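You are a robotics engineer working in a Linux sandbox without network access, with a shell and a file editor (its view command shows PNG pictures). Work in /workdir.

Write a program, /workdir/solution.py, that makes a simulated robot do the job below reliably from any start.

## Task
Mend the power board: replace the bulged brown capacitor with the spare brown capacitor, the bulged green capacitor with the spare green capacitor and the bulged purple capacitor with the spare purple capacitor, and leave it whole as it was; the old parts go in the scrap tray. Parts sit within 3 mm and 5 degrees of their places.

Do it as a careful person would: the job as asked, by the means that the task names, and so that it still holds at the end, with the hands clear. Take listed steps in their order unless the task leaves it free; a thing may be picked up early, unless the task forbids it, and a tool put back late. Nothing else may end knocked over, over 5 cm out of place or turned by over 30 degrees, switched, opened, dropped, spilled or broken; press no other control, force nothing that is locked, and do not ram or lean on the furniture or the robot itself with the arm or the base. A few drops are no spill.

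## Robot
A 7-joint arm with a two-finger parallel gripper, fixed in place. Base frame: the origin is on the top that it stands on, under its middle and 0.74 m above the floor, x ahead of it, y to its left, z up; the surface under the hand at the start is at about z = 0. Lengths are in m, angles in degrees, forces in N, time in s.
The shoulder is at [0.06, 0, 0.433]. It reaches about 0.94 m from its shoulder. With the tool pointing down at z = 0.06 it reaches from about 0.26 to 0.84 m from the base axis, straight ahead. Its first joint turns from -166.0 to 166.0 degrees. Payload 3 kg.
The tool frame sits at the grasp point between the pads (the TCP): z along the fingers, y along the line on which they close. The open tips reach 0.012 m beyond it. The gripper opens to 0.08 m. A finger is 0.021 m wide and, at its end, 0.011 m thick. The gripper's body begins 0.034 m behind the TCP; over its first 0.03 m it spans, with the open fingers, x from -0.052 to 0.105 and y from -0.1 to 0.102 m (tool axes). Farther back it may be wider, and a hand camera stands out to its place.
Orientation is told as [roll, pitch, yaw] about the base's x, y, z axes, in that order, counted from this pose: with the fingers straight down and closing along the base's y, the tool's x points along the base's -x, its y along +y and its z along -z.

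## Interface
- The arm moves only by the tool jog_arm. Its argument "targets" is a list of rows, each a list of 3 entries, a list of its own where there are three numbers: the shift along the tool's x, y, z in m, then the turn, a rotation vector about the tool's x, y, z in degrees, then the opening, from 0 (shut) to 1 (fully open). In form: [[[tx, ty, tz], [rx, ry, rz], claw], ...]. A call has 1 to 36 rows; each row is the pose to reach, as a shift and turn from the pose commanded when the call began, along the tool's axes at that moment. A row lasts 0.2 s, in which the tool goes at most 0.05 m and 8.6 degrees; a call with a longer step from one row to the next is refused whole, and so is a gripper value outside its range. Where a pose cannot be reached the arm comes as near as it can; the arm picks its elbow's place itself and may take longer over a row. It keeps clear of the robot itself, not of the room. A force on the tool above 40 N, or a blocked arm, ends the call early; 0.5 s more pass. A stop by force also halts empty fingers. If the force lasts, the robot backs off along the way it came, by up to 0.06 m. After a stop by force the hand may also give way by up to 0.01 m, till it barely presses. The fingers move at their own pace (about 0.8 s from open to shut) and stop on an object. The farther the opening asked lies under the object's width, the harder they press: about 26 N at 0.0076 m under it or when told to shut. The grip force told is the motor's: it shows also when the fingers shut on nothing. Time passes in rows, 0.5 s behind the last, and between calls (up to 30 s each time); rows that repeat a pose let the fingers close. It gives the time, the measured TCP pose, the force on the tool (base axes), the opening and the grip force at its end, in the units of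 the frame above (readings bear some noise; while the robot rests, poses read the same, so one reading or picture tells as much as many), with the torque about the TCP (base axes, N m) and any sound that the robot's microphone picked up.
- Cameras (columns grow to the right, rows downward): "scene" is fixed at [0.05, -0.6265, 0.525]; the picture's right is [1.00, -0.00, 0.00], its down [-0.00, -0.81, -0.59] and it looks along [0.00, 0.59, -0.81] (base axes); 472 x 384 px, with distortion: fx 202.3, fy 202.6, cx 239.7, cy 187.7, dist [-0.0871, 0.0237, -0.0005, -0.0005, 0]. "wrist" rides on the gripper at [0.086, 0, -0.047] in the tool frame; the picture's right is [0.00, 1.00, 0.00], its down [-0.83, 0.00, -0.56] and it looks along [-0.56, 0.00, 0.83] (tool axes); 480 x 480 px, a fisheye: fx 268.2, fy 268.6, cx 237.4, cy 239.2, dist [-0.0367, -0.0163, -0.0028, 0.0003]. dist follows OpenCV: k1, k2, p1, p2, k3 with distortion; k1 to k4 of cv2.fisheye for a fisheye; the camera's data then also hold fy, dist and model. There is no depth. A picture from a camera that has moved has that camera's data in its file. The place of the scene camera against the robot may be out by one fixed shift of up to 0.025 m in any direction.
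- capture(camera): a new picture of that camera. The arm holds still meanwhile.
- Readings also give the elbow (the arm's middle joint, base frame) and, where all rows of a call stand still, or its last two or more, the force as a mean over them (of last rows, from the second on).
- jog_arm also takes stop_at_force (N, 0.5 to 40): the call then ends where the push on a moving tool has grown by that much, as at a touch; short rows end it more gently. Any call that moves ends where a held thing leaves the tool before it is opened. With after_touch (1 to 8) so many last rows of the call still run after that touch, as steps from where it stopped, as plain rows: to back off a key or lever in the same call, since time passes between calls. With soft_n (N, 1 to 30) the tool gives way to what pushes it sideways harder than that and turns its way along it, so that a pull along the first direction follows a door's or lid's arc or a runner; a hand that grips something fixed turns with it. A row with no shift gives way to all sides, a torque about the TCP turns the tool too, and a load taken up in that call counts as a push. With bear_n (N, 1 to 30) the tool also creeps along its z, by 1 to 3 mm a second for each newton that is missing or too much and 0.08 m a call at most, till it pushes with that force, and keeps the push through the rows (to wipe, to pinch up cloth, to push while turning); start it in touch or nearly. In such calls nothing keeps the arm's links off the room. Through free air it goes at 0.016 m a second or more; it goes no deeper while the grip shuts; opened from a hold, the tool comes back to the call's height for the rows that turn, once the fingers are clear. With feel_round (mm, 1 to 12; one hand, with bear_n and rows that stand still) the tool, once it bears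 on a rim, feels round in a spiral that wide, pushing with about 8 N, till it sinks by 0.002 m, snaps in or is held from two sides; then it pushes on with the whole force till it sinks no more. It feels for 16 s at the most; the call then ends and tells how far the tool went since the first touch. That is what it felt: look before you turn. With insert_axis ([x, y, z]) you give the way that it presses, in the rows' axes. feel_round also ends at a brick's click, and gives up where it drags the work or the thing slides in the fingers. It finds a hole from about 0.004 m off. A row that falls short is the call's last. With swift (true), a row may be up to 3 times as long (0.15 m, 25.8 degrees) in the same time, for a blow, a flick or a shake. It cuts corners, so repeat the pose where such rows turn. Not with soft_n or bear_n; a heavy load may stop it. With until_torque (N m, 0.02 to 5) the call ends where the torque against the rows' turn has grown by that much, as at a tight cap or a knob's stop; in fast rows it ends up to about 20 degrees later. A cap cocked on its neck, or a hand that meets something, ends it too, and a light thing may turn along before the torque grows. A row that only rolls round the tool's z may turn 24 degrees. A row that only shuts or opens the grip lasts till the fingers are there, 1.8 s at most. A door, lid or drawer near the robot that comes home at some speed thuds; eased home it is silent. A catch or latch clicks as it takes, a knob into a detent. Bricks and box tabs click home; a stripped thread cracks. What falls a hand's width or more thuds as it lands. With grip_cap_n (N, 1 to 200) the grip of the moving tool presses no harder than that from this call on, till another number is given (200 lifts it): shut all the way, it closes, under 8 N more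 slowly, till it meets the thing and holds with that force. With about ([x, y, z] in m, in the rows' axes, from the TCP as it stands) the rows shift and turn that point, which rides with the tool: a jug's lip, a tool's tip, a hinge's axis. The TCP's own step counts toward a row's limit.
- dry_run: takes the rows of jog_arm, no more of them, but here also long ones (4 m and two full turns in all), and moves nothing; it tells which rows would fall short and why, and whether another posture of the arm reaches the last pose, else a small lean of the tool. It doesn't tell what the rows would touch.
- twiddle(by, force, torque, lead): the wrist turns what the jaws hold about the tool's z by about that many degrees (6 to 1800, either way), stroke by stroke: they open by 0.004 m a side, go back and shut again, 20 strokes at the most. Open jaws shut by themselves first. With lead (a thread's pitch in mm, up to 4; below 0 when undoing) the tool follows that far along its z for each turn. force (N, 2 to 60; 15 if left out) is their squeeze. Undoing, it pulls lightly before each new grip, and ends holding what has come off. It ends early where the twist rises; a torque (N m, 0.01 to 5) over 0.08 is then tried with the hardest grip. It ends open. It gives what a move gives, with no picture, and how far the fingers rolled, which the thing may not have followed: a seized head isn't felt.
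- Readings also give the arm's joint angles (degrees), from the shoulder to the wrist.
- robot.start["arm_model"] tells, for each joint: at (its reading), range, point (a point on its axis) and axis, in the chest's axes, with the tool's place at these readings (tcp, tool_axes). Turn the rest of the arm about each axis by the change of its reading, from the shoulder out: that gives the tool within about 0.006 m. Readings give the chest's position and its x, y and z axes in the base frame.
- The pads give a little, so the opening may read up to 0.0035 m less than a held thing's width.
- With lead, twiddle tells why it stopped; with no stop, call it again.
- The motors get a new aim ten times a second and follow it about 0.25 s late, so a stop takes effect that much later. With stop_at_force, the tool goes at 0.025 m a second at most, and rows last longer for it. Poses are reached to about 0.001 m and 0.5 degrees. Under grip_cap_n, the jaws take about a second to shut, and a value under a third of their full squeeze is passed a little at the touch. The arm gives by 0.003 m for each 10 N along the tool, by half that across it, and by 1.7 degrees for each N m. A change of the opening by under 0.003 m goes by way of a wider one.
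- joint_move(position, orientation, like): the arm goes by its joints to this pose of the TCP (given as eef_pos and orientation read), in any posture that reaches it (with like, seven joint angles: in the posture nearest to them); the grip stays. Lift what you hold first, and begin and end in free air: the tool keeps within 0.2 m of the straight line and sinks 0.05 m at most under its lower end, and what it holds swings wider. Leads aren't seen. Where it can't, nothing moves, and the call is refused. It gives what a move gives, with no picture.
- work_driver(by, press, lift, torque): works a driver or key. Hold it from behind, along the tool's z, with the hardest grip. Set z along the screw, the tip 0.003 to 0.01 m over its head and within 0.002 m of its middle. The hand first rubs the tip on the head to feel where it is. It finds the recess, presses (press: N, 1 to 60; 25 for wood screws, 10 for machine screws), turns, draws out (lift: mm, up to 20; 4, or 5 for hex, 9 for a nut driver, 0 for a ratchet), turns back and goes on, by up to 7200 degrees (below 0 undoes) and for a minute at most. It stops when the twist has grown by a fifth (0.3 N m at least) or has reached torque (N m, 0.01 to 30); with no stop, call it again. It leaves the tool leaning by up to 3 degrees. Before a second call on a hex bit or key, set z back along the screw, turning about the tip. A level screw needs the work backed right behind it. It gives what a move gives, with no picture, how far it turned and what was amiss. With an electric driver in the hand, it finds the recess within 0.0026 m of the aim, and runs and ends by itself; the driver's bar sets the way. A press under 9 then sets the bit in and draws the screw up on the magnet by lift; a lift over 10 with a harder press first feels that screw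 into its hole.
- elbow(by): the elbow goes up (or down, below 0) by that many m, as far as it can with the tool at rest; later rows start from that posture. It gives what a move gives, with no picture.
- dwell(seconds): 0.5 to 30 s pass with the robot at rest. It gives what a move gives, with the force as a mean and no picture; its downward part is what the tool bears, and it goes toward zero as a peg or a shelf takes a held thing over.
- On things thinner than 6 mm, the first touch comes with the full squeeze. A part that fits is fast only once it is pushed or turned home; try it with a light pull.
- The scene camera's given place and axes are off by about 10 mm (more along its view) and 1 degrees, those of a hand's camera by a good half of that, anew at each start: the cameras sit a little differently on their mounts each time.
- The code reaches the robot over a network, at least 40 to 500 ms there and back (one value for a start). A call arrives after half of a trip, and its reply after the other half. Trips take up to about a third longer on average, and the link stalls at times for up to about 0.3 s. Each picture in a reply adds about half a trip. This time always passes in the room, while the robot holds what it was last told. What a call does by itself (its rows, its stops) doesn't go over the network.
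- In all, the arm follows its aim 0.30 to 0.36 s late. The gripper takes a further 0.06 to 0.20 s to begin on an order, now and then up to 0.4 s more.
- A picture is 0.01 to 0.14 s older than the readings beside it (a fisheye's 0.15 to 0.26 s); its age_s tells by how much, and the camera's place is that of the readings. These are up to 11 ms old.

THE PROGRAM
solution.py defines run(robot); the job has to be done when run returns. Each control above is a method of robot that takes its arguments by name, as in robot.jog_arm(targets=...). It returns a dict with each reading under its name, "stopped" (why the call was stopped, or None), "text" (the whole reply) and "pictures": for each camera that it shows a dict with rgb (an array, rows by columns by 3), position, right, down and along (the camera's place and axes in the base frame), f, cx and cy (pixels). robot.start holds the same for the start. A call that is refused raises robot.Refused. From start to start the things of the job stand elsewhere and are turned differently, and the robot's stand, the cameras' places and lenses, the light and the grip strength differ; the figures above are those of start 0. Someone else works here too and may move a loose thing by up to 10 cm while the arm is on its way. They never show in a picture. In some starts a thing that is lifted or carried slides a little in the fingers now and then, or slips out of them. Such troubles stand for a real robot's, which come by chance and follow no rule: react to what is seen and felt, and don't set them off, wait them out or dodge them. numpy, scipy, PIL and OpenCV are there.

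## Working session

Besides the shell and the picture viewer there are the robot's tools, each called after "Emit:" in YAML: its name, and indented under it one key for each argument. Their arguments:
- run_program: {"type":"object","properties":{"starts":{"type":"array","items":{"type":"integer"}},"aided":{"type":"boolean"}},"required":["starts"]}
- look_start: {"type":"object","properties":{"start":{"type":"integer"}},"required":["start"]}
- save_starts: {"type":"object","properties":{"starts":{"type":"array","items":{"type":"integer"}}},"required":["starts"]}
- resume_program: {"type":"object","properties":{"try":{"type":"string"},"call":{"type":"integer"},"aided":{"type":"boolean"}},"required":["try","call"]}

Start 0 reads:
t: 0.0
eef_pos: [0.3373, -0.3487, 0.251]
orientation: [0.0, 0.0, 0.0]
contact_force: [0.1, 0.3, 1.7]
torque: [-0.02, 0.01, -0.02]
opening: 0.0802
grip_force: 0.1
joint angles: [-51.3, 1.6, -0.2, 147.8, 0.0, 30.6, -51.5]
elbow: [0.116, -0.0708, 0.7489]
chest position: [0.0001, -0.0002, 0.433]
chest axes: [[1.0, 0.0004, 0.0], [-0.0004, 1.0, 0.0], [0.0, 0.0, 1.0]]
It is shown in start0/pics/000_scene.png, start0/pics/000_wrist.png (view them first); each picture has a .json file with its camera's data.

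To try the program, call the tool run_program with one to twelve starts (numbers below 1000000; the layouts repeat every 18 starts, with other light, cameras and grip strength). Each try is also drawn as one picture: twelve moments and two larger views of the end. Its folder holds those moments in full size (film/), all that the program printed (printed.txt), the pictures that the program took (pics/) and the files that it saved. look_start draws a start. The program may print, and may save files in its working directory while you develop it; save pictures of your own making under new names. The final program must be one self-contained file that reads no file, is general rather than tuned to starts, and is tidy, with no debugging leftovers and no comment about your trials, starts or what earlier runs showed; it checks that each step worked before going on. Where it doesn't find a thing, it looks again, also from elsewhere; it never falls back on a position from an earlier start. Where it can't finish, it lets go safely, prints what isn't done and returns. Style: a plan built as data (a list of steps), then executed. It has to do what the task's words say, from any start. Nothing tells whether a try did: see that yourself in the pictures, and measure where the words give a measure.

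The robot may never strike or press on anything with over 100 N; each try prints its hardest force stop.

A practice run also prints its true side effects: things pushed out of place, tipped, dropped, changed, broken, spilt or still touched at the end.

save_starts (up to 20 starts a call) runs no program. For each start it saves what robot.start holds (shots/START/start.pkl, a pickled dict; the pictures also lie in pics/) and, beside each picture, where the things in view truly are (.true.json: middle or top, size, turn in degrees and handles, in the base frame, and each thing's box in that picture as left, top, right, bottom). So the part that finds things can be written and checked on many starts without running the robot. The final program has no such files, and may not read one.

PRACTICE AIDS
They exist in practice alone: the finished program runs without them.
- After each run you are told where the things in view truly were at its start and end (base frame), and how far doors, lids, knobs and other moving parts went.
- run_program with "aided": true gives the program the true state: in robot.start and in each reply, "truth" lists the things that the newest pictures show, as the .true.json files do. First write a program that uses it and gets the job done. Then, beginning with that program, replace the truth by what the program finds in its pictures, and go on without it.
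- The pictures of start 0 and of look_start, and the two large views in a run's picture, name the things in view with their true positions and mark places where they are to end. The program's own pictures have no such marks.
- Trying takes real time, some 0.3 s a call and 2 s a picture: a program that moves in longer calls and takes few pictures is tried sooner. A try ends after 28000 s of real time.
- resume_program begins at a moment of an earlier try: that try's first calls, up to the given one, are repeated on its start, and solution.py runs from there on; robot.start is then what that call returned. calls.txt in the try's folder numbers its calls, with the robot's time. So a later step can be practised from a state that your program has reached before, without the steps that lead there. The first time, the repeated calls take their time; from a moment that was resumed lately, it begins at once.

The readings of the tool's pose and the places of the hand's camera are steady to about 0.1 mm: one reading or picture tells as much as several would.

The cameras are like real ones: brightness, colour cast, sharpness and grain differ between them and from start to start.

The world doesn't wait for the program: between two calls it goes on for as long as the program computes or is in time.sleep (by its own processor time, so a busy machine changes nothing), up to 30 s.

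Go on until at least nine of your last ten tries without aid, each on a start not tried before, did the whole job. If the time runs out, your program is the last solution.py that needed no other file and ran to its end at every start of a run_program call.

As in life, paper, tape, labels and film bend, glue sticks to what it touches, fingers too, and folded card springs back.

```bash
cd /workdir; ls -laR . | head -50; cat start0/pics/*.json; nproc; free -g; python3 -V; pip list 2>/dev/null
```

```text
.:
total 16
drwxr-xr-x  4 agent agent 4096 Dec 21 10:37 .
drwxr-xr-x 22 root  root  4096 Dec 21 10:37 ..
drwxr-xr-x  2 agent agent 4096 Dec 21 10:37 pics
drwxr-xr-x  3 agent agent 4096 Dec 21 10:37 start0

./pics:
total 8
drwxr-xr-x 2 agent agent 4096 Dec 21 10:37 .
drwxr-xr-x 4 agent agent 4096 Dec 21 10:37 ..

./start0:
total 12
drwxr-xr-x 3 agent agent 4096 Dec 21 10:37 .
drwxr-xr-x 4 agent agent 4096 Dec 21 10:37 ..
drwxr-xr-x 2 agent agent 4096 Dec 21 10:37 pics

./start0/pics:
total 608
drwxr-xr-x 2 agent agent   4096 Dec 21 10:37 .
drwxr-xr-x 3 agent agent   4096 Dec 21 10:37 ..
-rw-r--r-- 1 agent agent    273 Jan  1  1970 000_scene.json
-rw-r--r-- 1 agent agent 280707 Jan  1  1970 000_scene.png
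-rw-r--r-- 1 agent agent    272 Jan  1  1970 000_wrist.json
-rw-r--r-- 1 agent agent 322963 Jan  1  1970 000_wrist.png
{"position": [0.05, -0.6265, 0.525], "right": [1.0, -0.0032, 0.0], "down": [-0.0026, -0.8101, -0.5863], "along": [0.0019, 0.5863, -0.8101], "f": 202.3, "cx": 239.7, "cy": 187.7, "fy": 202.6, "dist": [-0.0871, 0.0237, -0.0005, -0.0005, 0], "model": "radial", "age_s": 0.078}{"position": [0.2502, -0.3484, 0.2977], "right": [-0.0014, 1.0, 0.0003], "down": [0.8268, 0.001, 0.5625], "along": [0.5625, 0.001, -0.8268], "f": 268.2, "cx": 237.4, "cy": 239.2, "fy": 268.6, "dist": [-0.0367, -0.0163, -0.0028, 0.0003], "model": "fisheye", "age_s": 0.246}2
               total        used        free      shared  buff/cache   available
Mem:               3           0           3           0           0           3
Swap:              0           0           0
Python 3.13.15
```

View /workdir/start0/pics/000_scene.png

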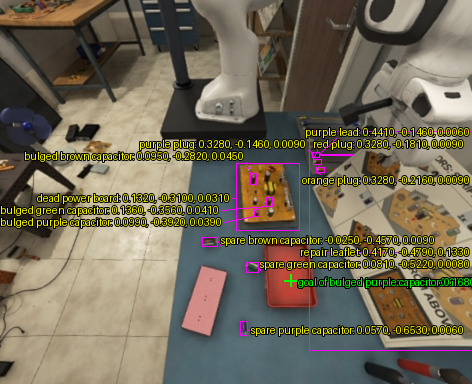

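View /workdir/start0/pics/000_wrist.png

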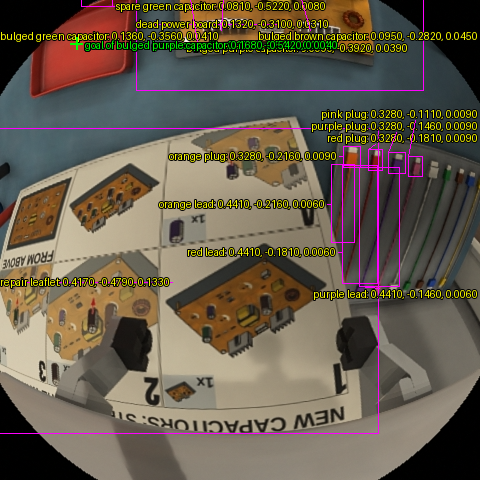

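Emit:
save_starts:
  starts: [0,1,2,3,4,5,6,7,8,9,10,11,12,13,14,15,16,17]

```text
shots/0: start.pkl, pics/000_scene.true.json, pics/000_wrist.true.json
shots/1: start.pkl, pics/000_scene.true.json, pics/000_wrist.true.json
shots/2: start.pkl, pics/000_scene.true.json, pics/000_wrist.true.json
shots/3: start.pkl, pics/000_scene.true.json, pics/000_wrist.true.json
shots/4: start.pkl, pics/000_scene.true.json, pics/000_wrist.true.json
shots/5: start.pkl, pics/000_scene.true.json, pics/000_wrist.true.json
shots/6: start.pkl, pics/000_scene.true.json, pics/000_wrist.true.json
shots/7: start.pkl, pics/000_scene.true.json, pics/000_wrist.true.json
shots/8: start.pkl, pics/000_scene.true.json, pics/000_wrist.true.json
shots/9: start.pkl, pics/000_scene.true.json, pics/000_wrist.true.json
shots/10: start.pkl, pics/000_scene.true.json, pics/000_wrist.true.json
shots/11: start.pkl, pics/000_scene.true.json, pics/000_wrist.true.json
shots/12: start.pkl, pics/000_scene.true.json, pics/000_wrist.true.json
shots/13: start.pkl, pics/000_scene.true.json, pics/000_wrist.true.json
shots/14: start.pkl, pics/000_scene.true.json, pics/000_wrist.true.json
shots/15: start.pkl, pics/000_scene.true.json, pics/000_wrist.true.json
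shots/16: start.pkl, pics/000_scene.true.json, pics/000_wrist.true.json
shots/17: start.pkl, pics/000_scene.true.json, pics/000_wrist.true.json
```

Emit:
look_start:
  start: 1

```text
t: 0.0
eef_pos: [0.1728, 0.5086, 0.2768]
orientation: [0.0, 0.0, 0.0]
contact_force: [0.5, 0.2, -0.6]
torque: [0.01, -0.03, 0.03]
opening: 0.0799
grip_force: 0.0
joint angles: [76.0, 8.7, 1.5, 132.8, -0.4, 38.5, 77.8]
elbow: [0.0906, 0.1266, 0.7319]
chest position: [-0.0001, -0.0001, 0.4331]
chest axes: [[1.0, 0.0, 0.0], [0.0, 1.0, 0.0], [0.0, 0.0, 1.0]]
pictures: runs/002_start1/pics/000_scene.png, runs/002_start1/pics/000_wrist.png
```

```bash
cd /workdir; ls -R shots/0 runs; python3 - <<'E'
import json,pickle
for c in ['scene','wrist']:
    print(c)
    d=json.load(open(f'shots/0/pics/000_{c}.true.json'))
    for x in (d if isinstance(d,list) else d.items()): print(x)
s=pickle.load(open('shots/0/start.pkl','rb'))
for k,v in s.items():
    if k=='pictures':
        for c,p in v.items(): print(c,{a:(b if a!='rgb' else b.shape) for a,b in p.items()})
    else: print(k,repr(v))
E
```

```text
runs:
002_start1

runs/002_start1:
pics

runs/002_start1/pics:
000_scene.json
000_scene.png
000_wrist.json
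000_wrist.png

shots/0:
pics
start.pkl

shots/0/pics:
000_scene.json
000_scene.png
000_scene.true.json
000_wrist.json
000_wrist.png
000_wrist.true.json
scene
('time_s', 0.0)
('things', [{'name': 'dead power board', 'centre': [0.132, -0.31, 0.031], 'size': [0.224, 0.164, 0.062], 'yaw': -88.0, 'tilt': 0, 'foot_top_z': [0.0, 0.062], 'box': [236, 163, 299, 230]}, {'name': 'spare brown capacitor', 'centre': [-0.025, -0.457, 0.009], 'size': [0.018, 0.018, 0.038], 'yaw': 95.0, 'tilt': 90, 'foot_top_z': [-0.001, 0.019], 'box': [202, 237, 217, 246]}, {'name': 'spare green capacitor', 'centre': [0.081, -0.522, 0.008], 'size': [0.016, 0.016, 0.031], 'yaw': -114.0, 'tilt': 90, 'foot_top_z': [-0.003, 0.019], 'box': [246, 262, 258, 272]}, {'name': 'spare purple capacitor', 'centre': [0.057, -0.653, 0.006], 'size': [0.013, 0.013, 0.027], 'yaw': 5.0, 'tilt': 90, 'foot_top_z': [-0.001, 0.014], 'box': [240, 321, 247, 335]}, {'name': 'bulged brown capacitor', 'centre': [0.095, -0.282, 0.045], 'size': [0.018, 0.018, 0.042], 'yaw': -88.0, 'tilt': 0, 'foot_top_z': [0.024, 0.066], 'box': [250, 173, 256, 184]}, {'name': 'bulged green capacitor', 'centre': [0.136, -0.356, 0.041], 'size': [0.016, 0.016, 0.034], 'yaw': -88.0, 'tilt': 0, 'foot_top_z': [0.024, 0.059], 'box': [266, 197, 272, 206]}, {'name': 'bulged purple capacitor', 'centre': [0.099, -0.392, 0.039], 'size': [0.013, 0.013, 0.03], 'yaw': -88.0, 'tilt': 0, 'foot_top_z': [0.024, 0.054], 'box': [254, 209, 259, 216]}, {'name': 'scrap', 'top': [0.168, -0.542, 0.004], 'size': [0.144, 0.104], 'yaw': -92.0}, {'name': 'repair leaflet', 'centre': [0.417, -0.479, 0.133], 'size': [0.42, 0.193, 0.265], 'yaw': -80.0, 'tilt': 0, 'foot_top_z': [0.0, 0.265], 'box': [309, 131, 486, 350]}, {'name': 'orange plug', 'centre': [0.328, -0.216, 0.009], 'size':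 [0.014, 0.009, 0.024], 'yaw': -90.0, 'tilt': 90, 'foot_top_z': [0.004, 0.013], 'box': [316, 167, 324, 172]}, {'name': 'red plug', 'centre': [0.328, -0.181, 0.009], 'size': [0.011, 0.009, 0.024], 'yaw': -90.0, 'tilt': 90, 'foot_top_z': [0.004, 0.013], 'box': [313, 159, 321, 164]}, {'name': 'orange lead', 'centre': [0.441, -0.216, 0.006], 'corners': [[0.339, -0.216, 0.009], [0.339, -0.216, 0.009], [0.543, -0.216, 0.009], [0.543, -0.216, 0.009]], 'top_z': 0.009}, {'name': 'red lead', 'centre': [0.441, -0.181, 0.006], 'corners': [[0.339, -0.181, 0.009], [0.339, -0.181, 0.009], [0.543, -0.181, 0.009], [0.543, -0.181, 0.009]], 'top_z': 0.009}, {'name': 'purple plug', 'centre': [0.328, -0.146, 0.009], 'size': [0.014, 0.009, 0.024], 'yaw': -90.0, 'tilt': 90, 'foot_top_z': [0.004, 0.013], 'box': [312, 152, 319, 157]}, {'name': 'purple lead', 'centre': [0.441, -0.146, 0.006], 'corners': [[0.339, -0.146, 0.009], [0.339, -0.146, 0.009], [0.543, -0.146, 0.009], [0.543, -0.146, 0.009]], 'top_z': 0.009, 'box': [319, 154, 353, 155]}, {'name': 'pink plug', 'centre': [0.328, -0.111, 0.009], 'size': [0.011, 0.009, 0.024], 'yaw': -90.0, 'tilt': 90, 'foot_top_z': [0.004, 0.013]}])
wrist
('time_s', 0.0)
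('things', [{'name': 'dead power board', 'centre': [0.132, -0.31, 0.031], 'size': [0.224, 0.164, 0.062], 'yaw': -88.0, 'tilt': 0, 'foot_top_z': [0.0, 0.062], 'box': [136, -36, 423, 90]}, {'name': 'spare brown capacitor', 'centre': [-0.025, -0.457, 0.009], 'size': [0.018, 0.018, 0.038], 'yaw': 95.0, 'tilt': 90, 'foot_top_z': [-0.001, 0.019]}, {'name': 'spare green capacitor', 'centre': [0.081, -0.522, 0.008], 'size': [0.016, 0.016, 0.031], 'yaw': -114.0, 'tilt': 90, 'foot_top_z': [-0.003, 0.019], 'box': [81, -20, 112, 6]}, {'name': 'spare purple capacitor', 'centre': [0.057, -0.653, 0.006], 'size': [0.013, 0.013, 0.027], 'yaw': 5.0, 'tilt': 90, 'foot_top_z': [-0.001, 0.014]}, {'name': 'bulged brown capacitor', 'centre': [0.095, -0.282, 0.045], 'size': [0.018, 0.018, 0.042], 'yaw': -88.0, 'tilt': 0, 'foot_top_z': [0.024, 0.066], 'box': [295, -37, 325, -22]}, {'name': 'bulged green capacitor', 'centre': [0.136, -0.356, 0.041], 'size': [0.016, 0.016, 0.034], 'yaw': -88.0, 'tilt': 0, 'foot_top_z': [0.024, 0.059], 'box': [223, -25, 243, -6]}, {'name': 'bulged purple capacitor', 'centre': [0.099, -0.392, 0.039], 'size': [0.013, 0.013, 0.03], 'yaw': -88.0, 'tilt': 0, 'foot_top_z': [0.024, 0.054], 'box': [186, -40, 208, -27]}, {'name': 'scrap', 'top': [0.168, -0.542, 0.004], 'size': [0.144, 0.104], 'yaw': -92.0}, {'name': 'repair leaflet', 'centre': [0.417, -0.479, 0.133], 'size': [0.42, 0.193, 0.265], 'yaw': -80.0, 'tilt': 0, 'foot_top_z': [0.0, 0.265], 'box': [-24, 128, 378, 433]}, {'name': 'orange plug', 'centre': [0.328, -0.216, 0.009], 'size': [0.014, 0.009, 0.024], 'yaw': -90.0, 'tilt': 90, 'foot_top_z': [0.004, 0.013], 'box': [343, 146, 360, 167]}, {'name': 'red plug', 'centre': [0.328, -0.181, 0.009], 'size': [0.011, 0.009, 0.024], 'yaw': -90.0, 'tilt': 90, 'foot_top_z':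 [0.004, 0.013], 'box': [368, 149, 382, 170]}, {'name': 'orange lead', 'centre': [0.441, -0.216, 0.006], 'corners': [[0.339, -0.216, 0.009], [0.339, -0.216, 0.009], [0.543, -0.216, 0.009], [0.543, -0.216, 0.009]], 'top_z': 0.009, 'box': [331, 164, 354, 242]}, {'name': 'red lead', 'centre': [0.441, -0.181, 0.006], 'corners': [[0.339, -0.181, 0.009], [0.339, -0.181, 0.009], [0.543, -0.181, 0.009], [0.543, -0.181, 0.009]], 'top_z': 0.009, 'box': [342, 165, 377, 283]}, {'name': 'purple plug', 'centre': [0.328, -0.146, 0.009], 'size': [0.014, 0.009, 0.024], 'yaw': -90.0, 'tilt': 90, 'foot_top_z': [0.004, 0.013], 'box': [388, 152, 405, 173]}, {'name': 'purple lead', 'centre': [0.441, -0.146, 0.006], 'corners': [[0.339, -0.146, 0.009], [0.339, -0.146, 0.009], [0.543, -0.146, 0.009], [0.543, -0.146, 0.009]], 'top_z': 0.009, 'box': [359, 167, 399, 286]}, {'name': 'pink plug', 'centre': [0.328, -0.111, 0.009], 'size': [0.011, 0.009, 0.024], 'yaw': -90.0, 'tilt': 90, 'foot_top_z': [0.004, 0.013], 'box': [408, 156, 422, 176]}])
stopped None
text 't: 0.0\neef_pos: [0.3373, -0.3487, 0.251]\norientation: [0.0, 0.0, 0.0]\ncontact_force: [0.1, 0.3, 1.7]\ntorque: [-0.02, 0.01, -0.02]\nopening: 0.0802\ngrip_force: 0.1\njoint angles: [-51.3, 1.6, -0.2, 147.8, 0.0, 30.6, -51.5]\nelbow: [0.116, -0.0708, 0.7489]\nchest position: [0.0001, -0.0002, 0.433]\nchest axes: [[1.0, 0.0004, 0.0], [-0.0004, 1.0, 0.0], [0.0, 0.0, 1.0]]'
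t 0.0
eef_pos [0.3373, -0.3487, 0.251]
orientation [0.0, 0.0, 0.0]
contact_force [0.1, 0.3, 1.7]
torque [-0.02, 0.01, -0.02]
opening 0.0802
grip_force 0.1
joint angles [-51.3, 1.6, -0.2, 147.8, 0.0, 30.6, -51.5]
elbow [0.116, -0.0708, 0.7489]
chest position [0.0001, -0.0002, 0.433]
chest axes [[1.0, 0.0004, 0.0], [-0.0004, 1.0, 0.0], [0.0, 0.0, 1.0]]
scene {'position': array([ 0.05  , -0.6265,  0.525 ]), 'right': array([ 1.    , -0.0032,  0.    ]), 'down': array([-0.0026, -0.8101, -0.5863]), 'along': array([ 0.0019,  0.5863, -0.8101]), 'f': 202.3, 'cx': 239.7, 'cy': 187.7, 'fy': 202.6, 'dist': array([-0.0871,  0.0237, -0.0005, -0.0005,  0.    ]), 'model': 'radial', 'age_s': 0.078, 'rgb': (384, 472, 3)}
wrist {'position': array([ 0.2502, -0.3484,  0.2977]), 'right': array([-1.4e-03,  1.0e+00,  3.0e-04]), 'down': array([0.8268, 0.001 , 0.5625]), 'along': array([ 0.5625,  0.001 , -0.8268]), 'f': 268.2, 'cx': 237.4, 'cy': 239.2, 'fy': 268.6, 'dist': array([-0.0367, -0.0163, -0.0028,  0.0003]), 'model': 'fisheye', 'age_s': 0.246, 'rgb': (480, 480, 3)}
arm_model {'at': [-51.3, 1.6, -0.21, 147.84, 0.01, 30.55, -51.55], 'range': [[-164.0, 164.0], [-99.0, 99.0], [-164.0, 164.0], [6.0, 174.0], [-164.0, 164.0], [-33.0, 179.0], [-209.0, 119.0]], 'point': [[0.06, 0.0, 0.0], [0.06, 0.0, 0.0], [0.0655, -0.0069, 0.3159], [0.1168, -0.0714, 0.3136], [0.2825, -0.2799, 0.0249], [0.2825, -0.2799, 0.0249], [0.3373, -0.3488, -0.0821]], 'axis': [[0.0, 0.0, 1.0], [0.7805, 0.6252, 0.0], [0.0175, -0.0218, 0.9996], [0.7828, 0.6223, -0.0001], [0.3163, -0.398, -0.8611], [0.7828, 0.6222, 0.0], [0.0, -0.0001, -1.0]], 'slides': [False, False, False, False, False, False, False], 'tcp': [0.3373, -0.3488, -0.1821], 'tool_axes': [[-1.0, -0.0004, 0.0], [-0.0004, 1.0, -0.0001], [0.0, -0.0001, -1.0]]}
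```

View /workdir/runs/002_start1/pics/000_scene.png

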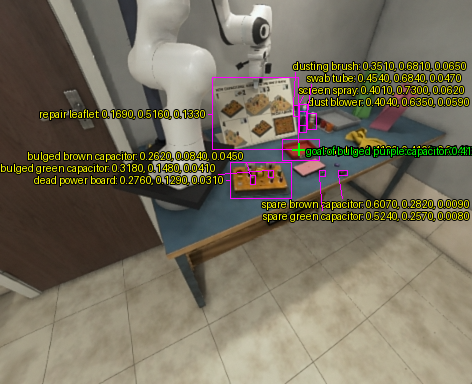

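View /workdir/runs/002_start1/pics/000_wrist.png

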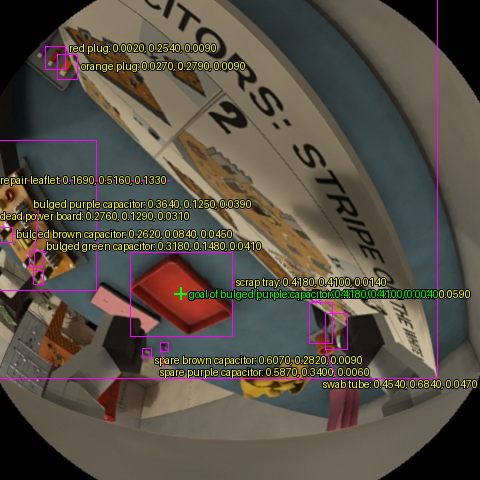

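```bash
cd /workdir; mkdir -p v; python3 - <<'E'
import json,pickle,cv2,numpy as np
for cam in ['scene','wrist']:
  for k in range(3):
    ims=[]
    for s in range(k*6,k*6+6):
        st=pickle.load(open(f'shots/{s}/start.pkl','rb'))
        im=st['pictures'][cam]['rgb'][:,:,::-1].copy()
        c=np.zeros((500,640,3),np.uint8); h,w=im.shape[:2]; c[:min(h,500),:min(w,640)]=im[:500,:640]
        cv2.putText(c,str(s),(5,25),0,0.8,(0,255,255),2)
        ims.append(c[:,:500])
    cv2.imwrite(f'v/{cam}{k}.png',np.vstack([np.hstack(ims[:3]),np.hstack(ims[3:])]))
for s in range(18):
    st=pickle.load(open(f'shots/{s}/start.pkl','rb'))
    p=st['pictures']['scene']
    print(s,st['eef_pos'],st['orientation'],p['rgb'].shape,p['position'],p['along'],p['f'],st['pictures']['wrist']['f'])
    T={}
    for c in ['scene','wrist']:
        for x in json.load(open(f'shots/{s}/pics/000_{c}.true.json'))['things']: T[x['name']]=x
    for n,x in T.items():
        if 'plug' in n or 'lead' in n: continue
        print('     ',n,x.get('centre',x.get('top')),x.get('size'),x.get('yaw'),x.get('tilt'))
E
```

```text
0 [0.3373, -0.3487, 0.251] [0.0, 0.0, 0.0] (384, 472, 3) [ 0.05   -0.6265  0.525 ] [ 0.0019  0.5863 -0.8101] 202.3 268.2
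      dead power board [0.132, -0.31, 0.031] [0.224, 0.164, 0.062] -88.0 0
      spare brown capacitor [-0.025, -0.457, 0.009] [0.018, 0.018, 0.038] 95.0 90
      spare green capacitor [0.081, -0.522, 0.008] [0.016, 0.016, 0.031] -114.0 90
      spare purple capacitor [0.057, -0.653, 0.006] [0.013, 0.013, 0.027] 5.0 90
      bulged brown capacitor [0.095, -0.282, 0.045] [0.018, 0.018, 0.042] -88.0 0
      bulged green capacitor [0.136, -0.356, 0.041] [0.016, 0.016, 0.034] -88.0 0
      bulged purple capacitor [0.099, -0.392, 0.039] [0.013, 0.013, 0.03] -88.0 0
      scrap [0.168, -0.542, 0.004] [0.144, 0.104] -92.0 None
      repair leaflet [0.417, -0.479, 0.133] [0.42, 0.193, 0.265] -80.0 0
1 [0.1728, 0.5086, 0.2768] [0.0, 0.0, 0.0] (384, 472, 3) [ 0.3911 -0.4721  0.5302] [-0.2223  0.6965 -0.6823] 202.5 268.2
      dead power board [0.276, 0.129, 0.031] [0.224, 0.164, 0.062] 22.0 0
      spare brown capacitor [0.607, 0.282, 0.009] [0.018, 0.018, 0.038] -49.0 90
      spare green capacitor [0.524, 0.257, 0.008] [0.016, 0.016, 0.031] 29.0 90
      spare purple capacitor [0.587, 0.34, 0.006] [0.013, 0.013, 0.027] -93.0 90
      bulged brown capacitor [0.262, 0.084, 0.045] [0.018, 0.018, 0.042] 22.0 0
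      bulged green capacitor [0.318, 0.148, 0.041] [0.016, 0.016, 0.034] 22.0 0
      bulged purple capacitor [0.364, 0.125, 0.039] [0.013, 0.013, 0.03] 22.0 0
      scrap [0.418, 0.41, 0.004] [0.144, 0.104] 36.0 None
      repair leaflet [0.169, 0.516, 0.133] [0.42, 0.193, 0.265] 40.0 0
      dusting brush [0.351, 0.681, 0.065] [0.024, 0.024, 0.13] -135.0 0
      dust blower [0.404, 0.635, 0.059] [0.022, 0.022, 0.118] -135.0 0
      scrap tray [0.418, 0.41, 0.014] [0.15, 0.11, 0.028] 36.0 0
      screen spray [0.401, 0.73, 0.062] [0.034, 0.034, 0.124] 45.0 0
      swab tube [0.454, 0.684, 0.047] [0.026, 0.026, 0.094] 45.0 0
2 [0.4897, 0.1285, 0.3487] [0.0, 0.0, 0.0] (384, 472, 3) [ 0.0565 -0.615   0.6991] [ 0.1634  0.8735 -0.4586] 205.2 268.2
      dead power board [0.304, -0.003, 0.031] [0.224, 0.164, 0.062] -19.0 0
      spare brown capacitor [0.698, -0.089, 0.009] [0.018, 0.018, 0.038] 180.0 90
      spare green capacitor [0.484, -0.149, 0.023] [0.016, 0.016, 0.031] -55.0 1
      spare purple capacitor [0.632, -0.053, 0.006] [0.013, 0.013, 0.027] -173.0 90
      bulged brown capacitor [0.264, -0.028, 0.045] [0.018, 0.018, 0.042] -19.0 0
      bulged green capacitor [0.349, -0.016, 0.041] [0.016, 0.016, 0.034] -19.0 0
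      bulged purple capacitor [0.368, -0.063, 0.039] [0.013, 0.013, 0.03] -19.0 0
      scrap [0.57, 0.069, 0.004] [0.144, 0.104] -24.0 None
      repair leaflet [0.472, 0.301, 0.133] [0.42, 0.193, 0.265] -5.0 0
      scrap tray [0.57, 0.069, 0.014] [0.15, 0.11, 0.028] -24.0 0
      dust blower [0.735, 0.213, 0.059] [0.022, 0.022, 0.118] 180.0 0
      dusting brush [0.73, 0.283, 0.065] [0.024, 0.024, 0.13] 180.0 0
      spares tray [0.552, -0.136, 0.007] [0.14, 0.07, 0.013] 6.0 0
      swab tube [0.805, 0.213, 0.047] [0.026, 0.026, 0.094] 0.0 0
3 [0.3314, -0.4216, 0.3584] [0.0, 0.0, 0.0] (384, 472, 3) [ 0.0577 -0.624   0.688 ] [ 0.1919  0.6499 -0.7354] 246.0 268.2
      dead power board [0.233, -0.183, 0.031] [0.224, 0.164, 0.062] -46.0 0
      spare brown capacitor [0.2, -0.361, 0.009] [0.018, 0.018, 0.038] -30.0 90
      spare green capacitor [0.034, -0.301, 0.008] [0.016, 0.016, 0.031] 129.0 90
      spare purple capacitor [0.276, -0.518, 0.006] [0.013, 0.013, 0.027] 17.0 90
      bulged brown capacitor [0.186, -0.186, 0.045] [0.018, 0.018, 0.042] -46.0 0
      bulged green capacitor [0.267, -0.215, 0.041] [0.016, 0.016, 0.034] -46.0 0
      bulged purple capacitor [0.263, -0.265, 0.039] [0.013, 0.013, 0.03] -46.0 0
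      scrap [0.417, -0.323, 0.004] [0.144, 0.104] -49.0 None
      spares tray [0.339, -0.46, 0.007] [0.14, 0.07, 0.013] -48.0 0
      scrap tray [0.417, -0.323, 0.014] [0.15, 0.11, 0.028] -49.0 0
      dust blower [0.635, -0.334, 0.059] [0.022, 0.022, 0.118] 135.0 0
      repair leaflet [0.505, -0.105, 0.133] [0.42, 0.193, 0.265] -49.0 0
4 [0.5396, 0.1162, 0.2773] [0.0, 0.0, 0.0] (384, 472, 3) [ 0.2264 -0.4666  0.5363] [ 0.1572  0.8327 -0.5309] 274.3 268.2
      dead power board [0.304, -0.046, 0.031] [0.224, 0.164, 0.062] 8.0 0
      spare brown capacitor [0.464, 0.087, 0.009] [0.018, 0.018, 0.038] -92.0 90
      spare green capacitor [0.538, -0.181, 0.008] [0.016, 0.016, 0.031] -151.0 90
      spare purple capacitor [0.458, -0.186, 0.006] [0.013, 0.013, 0.027] 157.0 90
      bulged brown capacitor [0.279, -0.085, 0.045] [0.018, 0.018, 0.042] 8.0 0
      bulged green capacitor [0.349, -0.038, 0.041] [0.016, 0.016, 0.034] 8.0 0
      bulged purple capacitor [0.388, -0.071, 0.039] [0.013, 0.013, 0.03] 8.0 0
      scrap [0.569, 0.054, 0.004] [0.144, 0.104] -1.0 None
      repair leaflet [0.478, 0.262, 0.133] [0.42, 0.193, 0.265] 8.0 0
      scrap tray [0.569, 0.054, 0.014] [0.15, 0.11, 0.028] -1.0 0
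      dust blower [0.735, 0.213, 0.059] [0.022, 0.022, 0.118] 180.0 0
      dusting brush [0.73, 0.283, 0.065] [0.024, 0.024, 0.13] 180.0 0
      spares tray [0.603, -0.078, 0.007] [0.14, 0.07, 0.013] 4.0 0
      swab tube [0.805, 0.213, 0.047] [0.026, 0.026, 0.094] 0.0 0
      screen spray [0.8, 0.283, 0.062] [0.034, 0.034, 0.124] 0.0 0
5 [0.3857, -0.2431, 0.2959] [0.0, 0.0, 0.0] (384, 472, 3) [ 0.2393 -0.6225  0.5356] [ 0.4799  0.6863 -0.5465] 261.5 268.2
      dead power board [0.297, 0.108, 0.031] [0.224, 0.164, 0.062] -24.0 0
      spare brown capacitor [0.459, -0.021, 0.009] [0.018, 0.018, 0.038] -19.0 90
      spare green capacitor [0.724, 0.064, 0.008] [0.016, 0.016, 0.031] 37.0 90
      spare purple capacitor [0.422, -0.048, 0.006] [0.013, 0.013, 0.027] -91.0 90
      bulged brown capacitor [0.255, 0.087, 0.045] [0.018, 0.018, 0.042] -24.0 0
      bulged green capacitor [0.34, 0.091, 0.041] [0.016, 0.016, 0.034] -24.0 0
      bulged purple capacitor [0.356, 0.043, 0.039] [0.013, 0.013, 0.03] -24.0 0
      scrap [0.589, 0.175, 0.004] [0.144, 0.104] -9.0 None
      spares tray [0.562, 0.011, 0.007] [0.14, 0.07, 0.013] 5.0 0
6 [0.4692, 0.1242, 0.3413] [0.0, 0.0, 0.0] (384, 472, 3) [ 0.3888 -0.6142  0.5433] [-0.2787  0.8925 -0.3546] 250.9 268.2
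      dead power board [0.328, 0.121, 0.031] [0.224, 0.164, 0.062] -22.0 0
      spare brown capacitor [0.579, 0.069, 0.009] [0.018, 0.018, 0.038] -22.0 90
      spare green capacitor [0.619, -0.068, 0.008] [0.016, 0.016, 0.031] 172.0 90
      spare purple capacitor [0.391, -0.032, 0.006] [0.013, 0.013, 0.027] -15.0 90
      bulged brown capacitor [0.287, 0.099, 0.045] [0.018, 0.018, 0.042] -22.0 0
      bulged green capacitor [0.371, 0.106, 0.041] [0.016, 0.016, 0.034] -22.0 0
      bulged purple capacitor [0.389, 0.058, 0.039] [0.013, 0.013, 0.03] -22.0 0
      scrap [0.599, 0.162, 0.004] [0.144, 0.104] 2.0 None
      scrap tray [0.599, 0.162, 0.014] [0.15, 0.11, 0.028] 2.0 0
      repair leaflet [0.483, 0.385, 0.133] [0.42, 0.193, 0.265] 4.0 0
      spares tray [0.555, 0.003, 0.007] [0.14, 0.07, 0.013] 0.0 0
      dust blower [0.735, 0.313, 0.059] [0.022, 0.022, 0.118] 180.0 0
7 [0.4555, 0.2108, 0.3365] [0.0, 0.0, 0.0] (384, 472, 3) [ 0.2288 -0.6122  0.5473] [ 0.2202  0.9414 -0.2555] 230.6 268.2
      dead power board [0.298, 0.02, 0.031] [0.224, 0.164, 0.062] -13.0 0
      spare brown capacitor [0.697, -0.048, 0.009] [0.018, 0.018, 0.038] -95.0 90
      spare green capacitor [0.68, -0.182, 0.008] [0.016, 0.016, 0.031] -118.0 90
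      spare purple capacitor [0.778, -0.008, 0.007] [0.013, 0.013, 0.027] -16.0 90
      bulged brown capacitor [0.26, -0.008, 0.045] [0.018, 0.018, 0.042] -13.0 0
      bulged green capacitor [0.343, 0.012, 0.041] [0.016, 0.016, 0.034] -13.0 0
      bulged purple capacitor [0.368, -0.033, 0.039] [0.013, 0.013, 0.03] -13.0 0
      scrap [0.526, 0.048, 0.004] [0.144, 0.104] 13.0 None
      repair leaflet [0.472, 0.282, 0.133] [0.42, 0.193, 0.265] 6.0 0
      scrap tray [0.526, 0.048, 0.014] [0.15, 0.11, 0.028] 13.0 0
      dusting brush [0.73, 0.283, 0.065] [0.024, 0.024, 0.13] 180.0 0
      dust blower [0.735, 0.213, 0.059] [0.022, 0.022, 0.118] -180.0 0
8 [0.4744, -0.1022, 0.353] [0.0, 0.0, 0.0] (384, 472, 3) [ 0.2371 -0.4793  0.6877] [ 0.4269  0.5159 -0.7427] 262.5 268.2
      dead power board [0.31, 0.024, 0.031] [0.224, 0.164, 0.062] 34.0 0
      spare brown capacitor [0.586, -0.118, 0.009] [0.018, 0.018, 0.038] -59.0 90
      spare green capacitor [0.531, -0.127, 0.008] [0.016, 0.016, 0.031] -117.0 90
      spare purple capacitor [0.709, -0.033, 0.007] [0.013, 0.013, 0.027] 149.0 90
      bulged brown capacitor [0.305, -0.022, 0.045] [0.018, 0.018, 0.042] 34.0 0
      bulged green capacitor [0.348, 0.051, 0.041] [0.016, 0.016, 0.034] 34.0 0
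      bulged purple capacitor [0.397, 0.038, 0.039] [0.013, 0.013, 0.03] 34.0 0
      scrap [0.569, 0.096, 0.004] [0.144, 0.104] 7.0 None
      spares tray [0.574, -0.042, 0.007] [0.14, 0.07, 0.013] 4.0 0
      scrap tray [0.569, 0.096, 0.014] [0.15, 0.11, 0.028] 7.0 0
9 [0.458, -0.2443, 0.3054] [0.0, 0.0, 0.0] (384, 472, 3) [ 0.242  -0.478   0.5323] [ 0.5499  0.5495 -0.629 ] 226.7 268.2
      dead power board [0.3, 0.088, 0.031] [0.224, 0.164, 0.062] -4.0 0
      spare brown capacitor [0.506, 0.004, 0.009] [0.018, 0.018, 0.038] -36.0 90
      spare green capacitor [0.576, 0.04, 0.023] [0.016, 0.016, 0.031] -70.0 1
      spare purple capacitor [0.457, -0.018, 0.006] [0.013, 0.013, 0.027] -90.0 90
      bulged brown capacitor [0.268, 0.054, 0.045] [0.018, 0.018, 0.042] -4.0 0
      bulged green capacitor [0.346, 0.086, 0.041] [0.016, 0.016, 0.034] -4.0 0
      bulged purple capacitor [0.377, 0.046, 0.039] [0.013, 0.013, 0.03] -4.0 0
      scrap [0.525, 0.175, 0.004] [0.144, 0.104] 0.0 None
      spares tray [0.607, 0.006, 0.007] [0.14, 0.07, 0.013] 2.0 0
10 [0.463, 0.315, 0.2996] [0.0, 0.0, -0.1] (384, 472, 3) [ 0.2385 -0.4713  0.5366] [ 0.461   0.7178 -0.5217] 242.6 268.2
      dead power board [0.321, 0.029, 0.031] [0.224, 0.164, 0.062] 22.0 0
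      spare brown capacitor [0.526, -0.162, 0.009] [0.018, 0.018, 0.038] -85.0 90
      spare green capacitor [0.69, -0.095, 0.008] [0.016, 0.016, 0.031] -149.0 90
      spare purple capacitor [0.771, -0.044, 0.007] [0.013, 0.013, 0.027] -45.0 90
      bulged brown capacitor [0.306, -0.015, 0.045] [0.018, 0.018, 0.042] 22.0 0
      bulged green capacitor [0.363, 0.048, 0.041] [0.016, 0.016, 0.034] 22.0 0
      bulged purple capacitor [0.409, 0.025, 0.039] [0.013, 0.013, 0.03] 22.0 0
      scrap [0.598, 0.024, 0.004] [0.144, 0.104] 168.0 None
      repair leaflet [0.482, 0.296, 0.133] [0.42, 0.193, 0.265] -7.0 0
      dusting brush [0.73, 0.283, 0.065] [0.024, 0.024, 0.13] 180.0 0
      dust blower [0.735, 0.213, 0.059] [0.022, 0.022, 0.118] 180.0 0
      screen spray [0.8, 0.283, 0.062] [0.034, 0.034, 0.124] 0.0 0
11 [0.5248, 0.1018, 0.2627] [0.0, 0.0, 0.0] (384, 472, 3) [ 0.412  -0.4738  0.5296] [ 0.3     0.653  -0.6954] 247.5 268.2
      dead power board [0.319, 0.103, 0.031] [0.224, 0.164, 0.062] -24.0 0
      spare brown capacitor [0.697, 0.046, 0.009] [0.018, 0.018, 0.038] 122.0 90
      spare green capacitor [0.669, -0.079, 0.008] [0.016, 0.016, 0.031] 161.0 90
      spare purple capacitor [0.348, -0.067, 0.006] [0.013, 0.013, 0.027] 156.0 90
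      bulged brown capacitor [0.277, 0.082, 0.045] [0.018, 0.018, 0.042] -24.0 0
      bulged green capacitor [0.362, 0.087, 0.041] [0.016, 0.016, 0.034] -24.0 0
      bulged purple capacitor [0.378, 0.038, 0.039] [0.013, 0.013, 0.03] -24.0 0
      scrap [0.591, 0.143, 0.004] [0.144, 0.104] -19.0 None
      scrap tray [0.591, 0.143, 0.014] [0.15, 0.11, 0.028] -19.0 0
      spares tray [0.552, -0.025, 0.007] [0.14, 0.07, 0.013] -2.0 0
      repair leaflet [0.471, 0.385, 0.133] [0.42, 0.193, 0.265] 1.0 0
      dust blower [0.735, 0.313, 0.059] [0.022, 0.022, 0.118] 180.0 0
      dusting brush [0.73, 0.383, 0.065] [0.024, 0.024, 0.13] 180.0 0
      swab tube [0.805, 0.313, 0.047] [0.026, 0.026, 0.094] 0.0 0
      screen spray [0.8, 0.383, 0.062] [0.034, 0.034, 0.124] 0.0 0
12 [0.3336, -0.3709, 0.3382] [0.0, 0.0, 0.0] (384, 472, 3) [ 0.0688 -0.6236  0.5339] [ 0.4685  0.6579 -0.5896] 245.2 268.2
      dead power board [0.276, -0.156, 0.031] [0.224, 0.164, 0.062] -77.0 0
      spare brown capacitor [0.419, -0.527, 0.009] [0.018, 0.018, 0.038] 133.0 90
      spare green capacitor [0.382, -0.328, 0.023] [0.016, 0.016, 0.031] -107.0 5
      spare purple capacitor [0.43, -0.353, 0.006] [0.013, 0.013, 0.027] -4.0 90
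      bulged brown capacitor [0.234, -0.135, 0.045] [0.018, 0.018, 0.042] -77.0 0
      bulged green capacitor [0.289, -0.2, 0.041] [0.016, 0.016, 0.034] -77.0 0
      bulged purple capacitor [0.259, -0.242, 0.039] [0.013, 0.013, 0.03] -77.0 0
      scrap [0.517, -0.274, 0.004] [0.144, 0.104] -32.0 None
      spares tray [0.395, -0.39, 0.007] [0.14, 0.07, 0.013] -45.0 0
      scrap tray [0.517, -0.274, 0.014] [0.15, 0.11, 0.028] -32.0 0
13 [0.4609, 0.0009, 0.3399] [0.0, 0.0, 0.0] (384, 472, 3) [ 0.2193 -0.4679  0.5334] [-0.0184  0.8001 -0.5996] 265.4 268.2
      dead power board [0.279, 0.171, 0.031] [0.224, 0.164, 0.062] 20.0 0
      spare brown capacitor [0.568, 0.404, 0.009] [0.018, 0.018, 0.038] -145.0 90
      spare green capacitor [0.568, 0.312, 0.008] [0.016, 0.016, 0.031] -129.0 90
      spare purple capacitor [0.618, 0.353, 0.007] [0.013, 0.013, 0.027] -176.0 90
      bulged brown capacitor [0.263, 0.127, 0.045] [0.018, 0.018, 0.042] 20.0 0
      bulged green capacitor [0.321, 0.189, 0.041] [0.016, 0.016, 0.034] 20.0 0
      bulged purple capacitor [0.366, 0.165, 0.039] [0.013, 0.013, 0.03] 20.0 0
      scrap [0.42, 0.42, 0.004] [0.144, 0.104] 46.0 None
      spares tray [0.484, 0.293, 0.007] [0.14, 0.07, 0.013] 55.0 0
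14 [0.474, -0.1028, 0.2885] [0.0, 0.0, 0.0] (384, 472, 3) [ 0.0777 -0.4912  0.6898] [ 0.6897  0.2172 -0.6908] 204.2 268.2
      dead power board [0.3, -0.01, 0.031] [0.224, 0.164, 0.062] -3.0 0
      spare brown capacitor [0.462, -0.148, 0.009] [0.018, 0.018, 0.038] -51.0 90
      spare green capacitor [0.474, -0.013, 0.008] [0.016, 0.016, 0.031] 94.0 90
      spare purple capacitor [0.538, -0.186, 0.006] [0.013, 0.013, 0.027] 48.0 90
      bulged brown capacitor [0.268, -0.044, 0.045] [0.018, 0.018, 0.042] -3.0 0
      bulged green capacitor [0.346, -0.011, 0.041] [0.016, 0.016, 0.034] -3.0 0
      bulged purple capacitor [0.378, -0.05, 0.039] [0.013, 0.013, 0.03] -3.0 0
      scrap [0.598, 0.04, 0.004] [0.144, 0.104] -4.0 None
      spares tray [0.555, -0.097, 0.007] [0.14, 0.07, 0.013] 0.0 0
      scrap tray [0.598, 0.04, 0.014] [0.15, 0.11, 0.028] -4.0 0
15 [0.4794, 0.0258, 0.3002] [0.0, 0.0, 0.0] (384, 472, 3) [ 0.0611 -0.4736  0.6894] [ 0.2781  0.6579 -0.6999] 262.1 268.2
      dead power board [0.314, -0.056, 0.031] [0.224, 0.164, 0.062] -25.0 0
      spare brown capacitor [0.734, -0.166, 0.009] [0.018, 0.018, 0.038] -108.0 90
      spare green capacitor [0.709, -0.091, 0.008] [0.016, 0.016, 0.031] 107.0 90
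      spare purple capacitor [0.691, -0.048, 0.006] [0.013, 0.013, 0.027] 95.0 90
      bulged brown capacitor [0.271, -0.076, 0.045] [0.018, 0.018, 0.042] -25.0 0
      bulged green capacitor [0.356, -0.074, 0.041] [0.016, 0.016, 0.034] -25.0 0
      bulged purple capacitor [0.371, -0.123, 0.039] [0.013, 0.013, 0.03] -25.0 0
      scrap [0.604, 0.064, 0.004] [0.144, 0.104] 21.0 None
      scrap tray [0.604, 0.064, 0.014] [0.15, 0.11, 0.028] 21.0 0
      repair leaflet [0.483, 0.292, 0.133] [0.42, 0.193, 0.265] -5.0 0
      spares tray [0.611, -0.095, 0.007] [0.14, 0.07, 0.013] 14.0 0
      dust blower [0.735, 0.213, 0.059] [0.022, 0.022, 0.118] 180.0 0
      dusting brush [0.73, 0.283, 0.065] [0.024, 0.024, 0.13] 180.0 0
16 [0.5245, 0.181, 0.33] [0.0, 0.0, 0.0] (384, 472, 3) [ 0.3909 -0.6195  0.6931] [-0.2256  0.7612 -0.608 ] 264.1 268.2
      dead power board [0.32, 0.073, 0.031] [0.224, 0.164, 0.062] 26.0 0
      spare brown capacitor [0.586, -0.065, 0.009] [0.018, 0.018, 0.038] 69.0 90
      spare green capacitor [0.644, -0.08, 0.008] [0.016, 0.016, 0.031] 179.0 90
      spare purple capacitor [0.665, 0.044, 0.006] [0.013, 0.013, 0.027] 85.0 90
      bulged brown capacitor [0.309, 0.027, 0.045] [0.018, 0.018, 0.042] 26.0 0
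      bulged green capacitor [0.36, 0.095, 0.041] [0.016, 0.016, 0.034] 26.0 0
      bulged purple capacitor [0.407, 0.076, 0.039] [0.013, 0.013, 0.03] 26.0 0
      scrap [0.583, 0.174, 0.004] [0.144, 0.104] 13.0 None
      repair leaflet [0.475, 0.384, 0.133] [0.42, 0.193, 0.265] 6.0 0
      scrap tray [0.583, 0.174, 0.014] [0.15, 0.11, 0.028] 13.0 0
      spares tray [0.558, 0.023, 0.007] [0.14, 0.07, 0.013] -1.0 0
      dust blower [0.735, 0.313, 0.059] [0.022, 0.022, 0.118] 180.0 0
      dusting brush [0.73, 0.383, 0.065] [0.024, 0.024, 0.13] 180.0 0
      swab tube [0.805, 0.313, 0.047] [0.026, 0.026, 0.094] 0.0 0
      screen spray [0.8, 0.383, 0.062] [0.034, 0.034, 0.124] 0.0 0
17 [0.4413, -0.0488, 0.2661] [0.0, 0.0, 0.0] (384, 472, 3) [ 0.0565 -0.6234  0.5283] [ 0.1634  0.6631 -0.7305] 214.2 268.2
      dead power board [0.212, -0.204, 0.031] [0.224, 0.164, 0.062] -79.0 0
      spare brown capacitor [0.391, -0.57, 0.009] [0.018, 0.018, 0.038] -104.0 90
      spare green capacitor [0.253, -0.388, 0.008] [0.016, 0.016, 0.031] 74.0 90
      spare purple capacitor [0.284, -0.499, 0.006] [0.013, 0.013, 0.027] 77.0 90
      bulged brown capacitor [0.171, -0.181, 0.045] [0.018, 0.018, 0.042] -79.0 0
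      bulged green capacitor [0.223, -0.248, 0.041] [0.016, 0.016, 0.034] -79.0 0
      bulged purple capacitor [0.192, -0.289, 0.039] [0.013, 0.013, 0.03] -79.0 0
      scrap [0.464, -0.371, 0.004] [0.144, 0.104] -41.0 None
      repair leaflet [0.557, -0.123, 0.133] [0.42, 0.193, 0.265] -40.0 0
```

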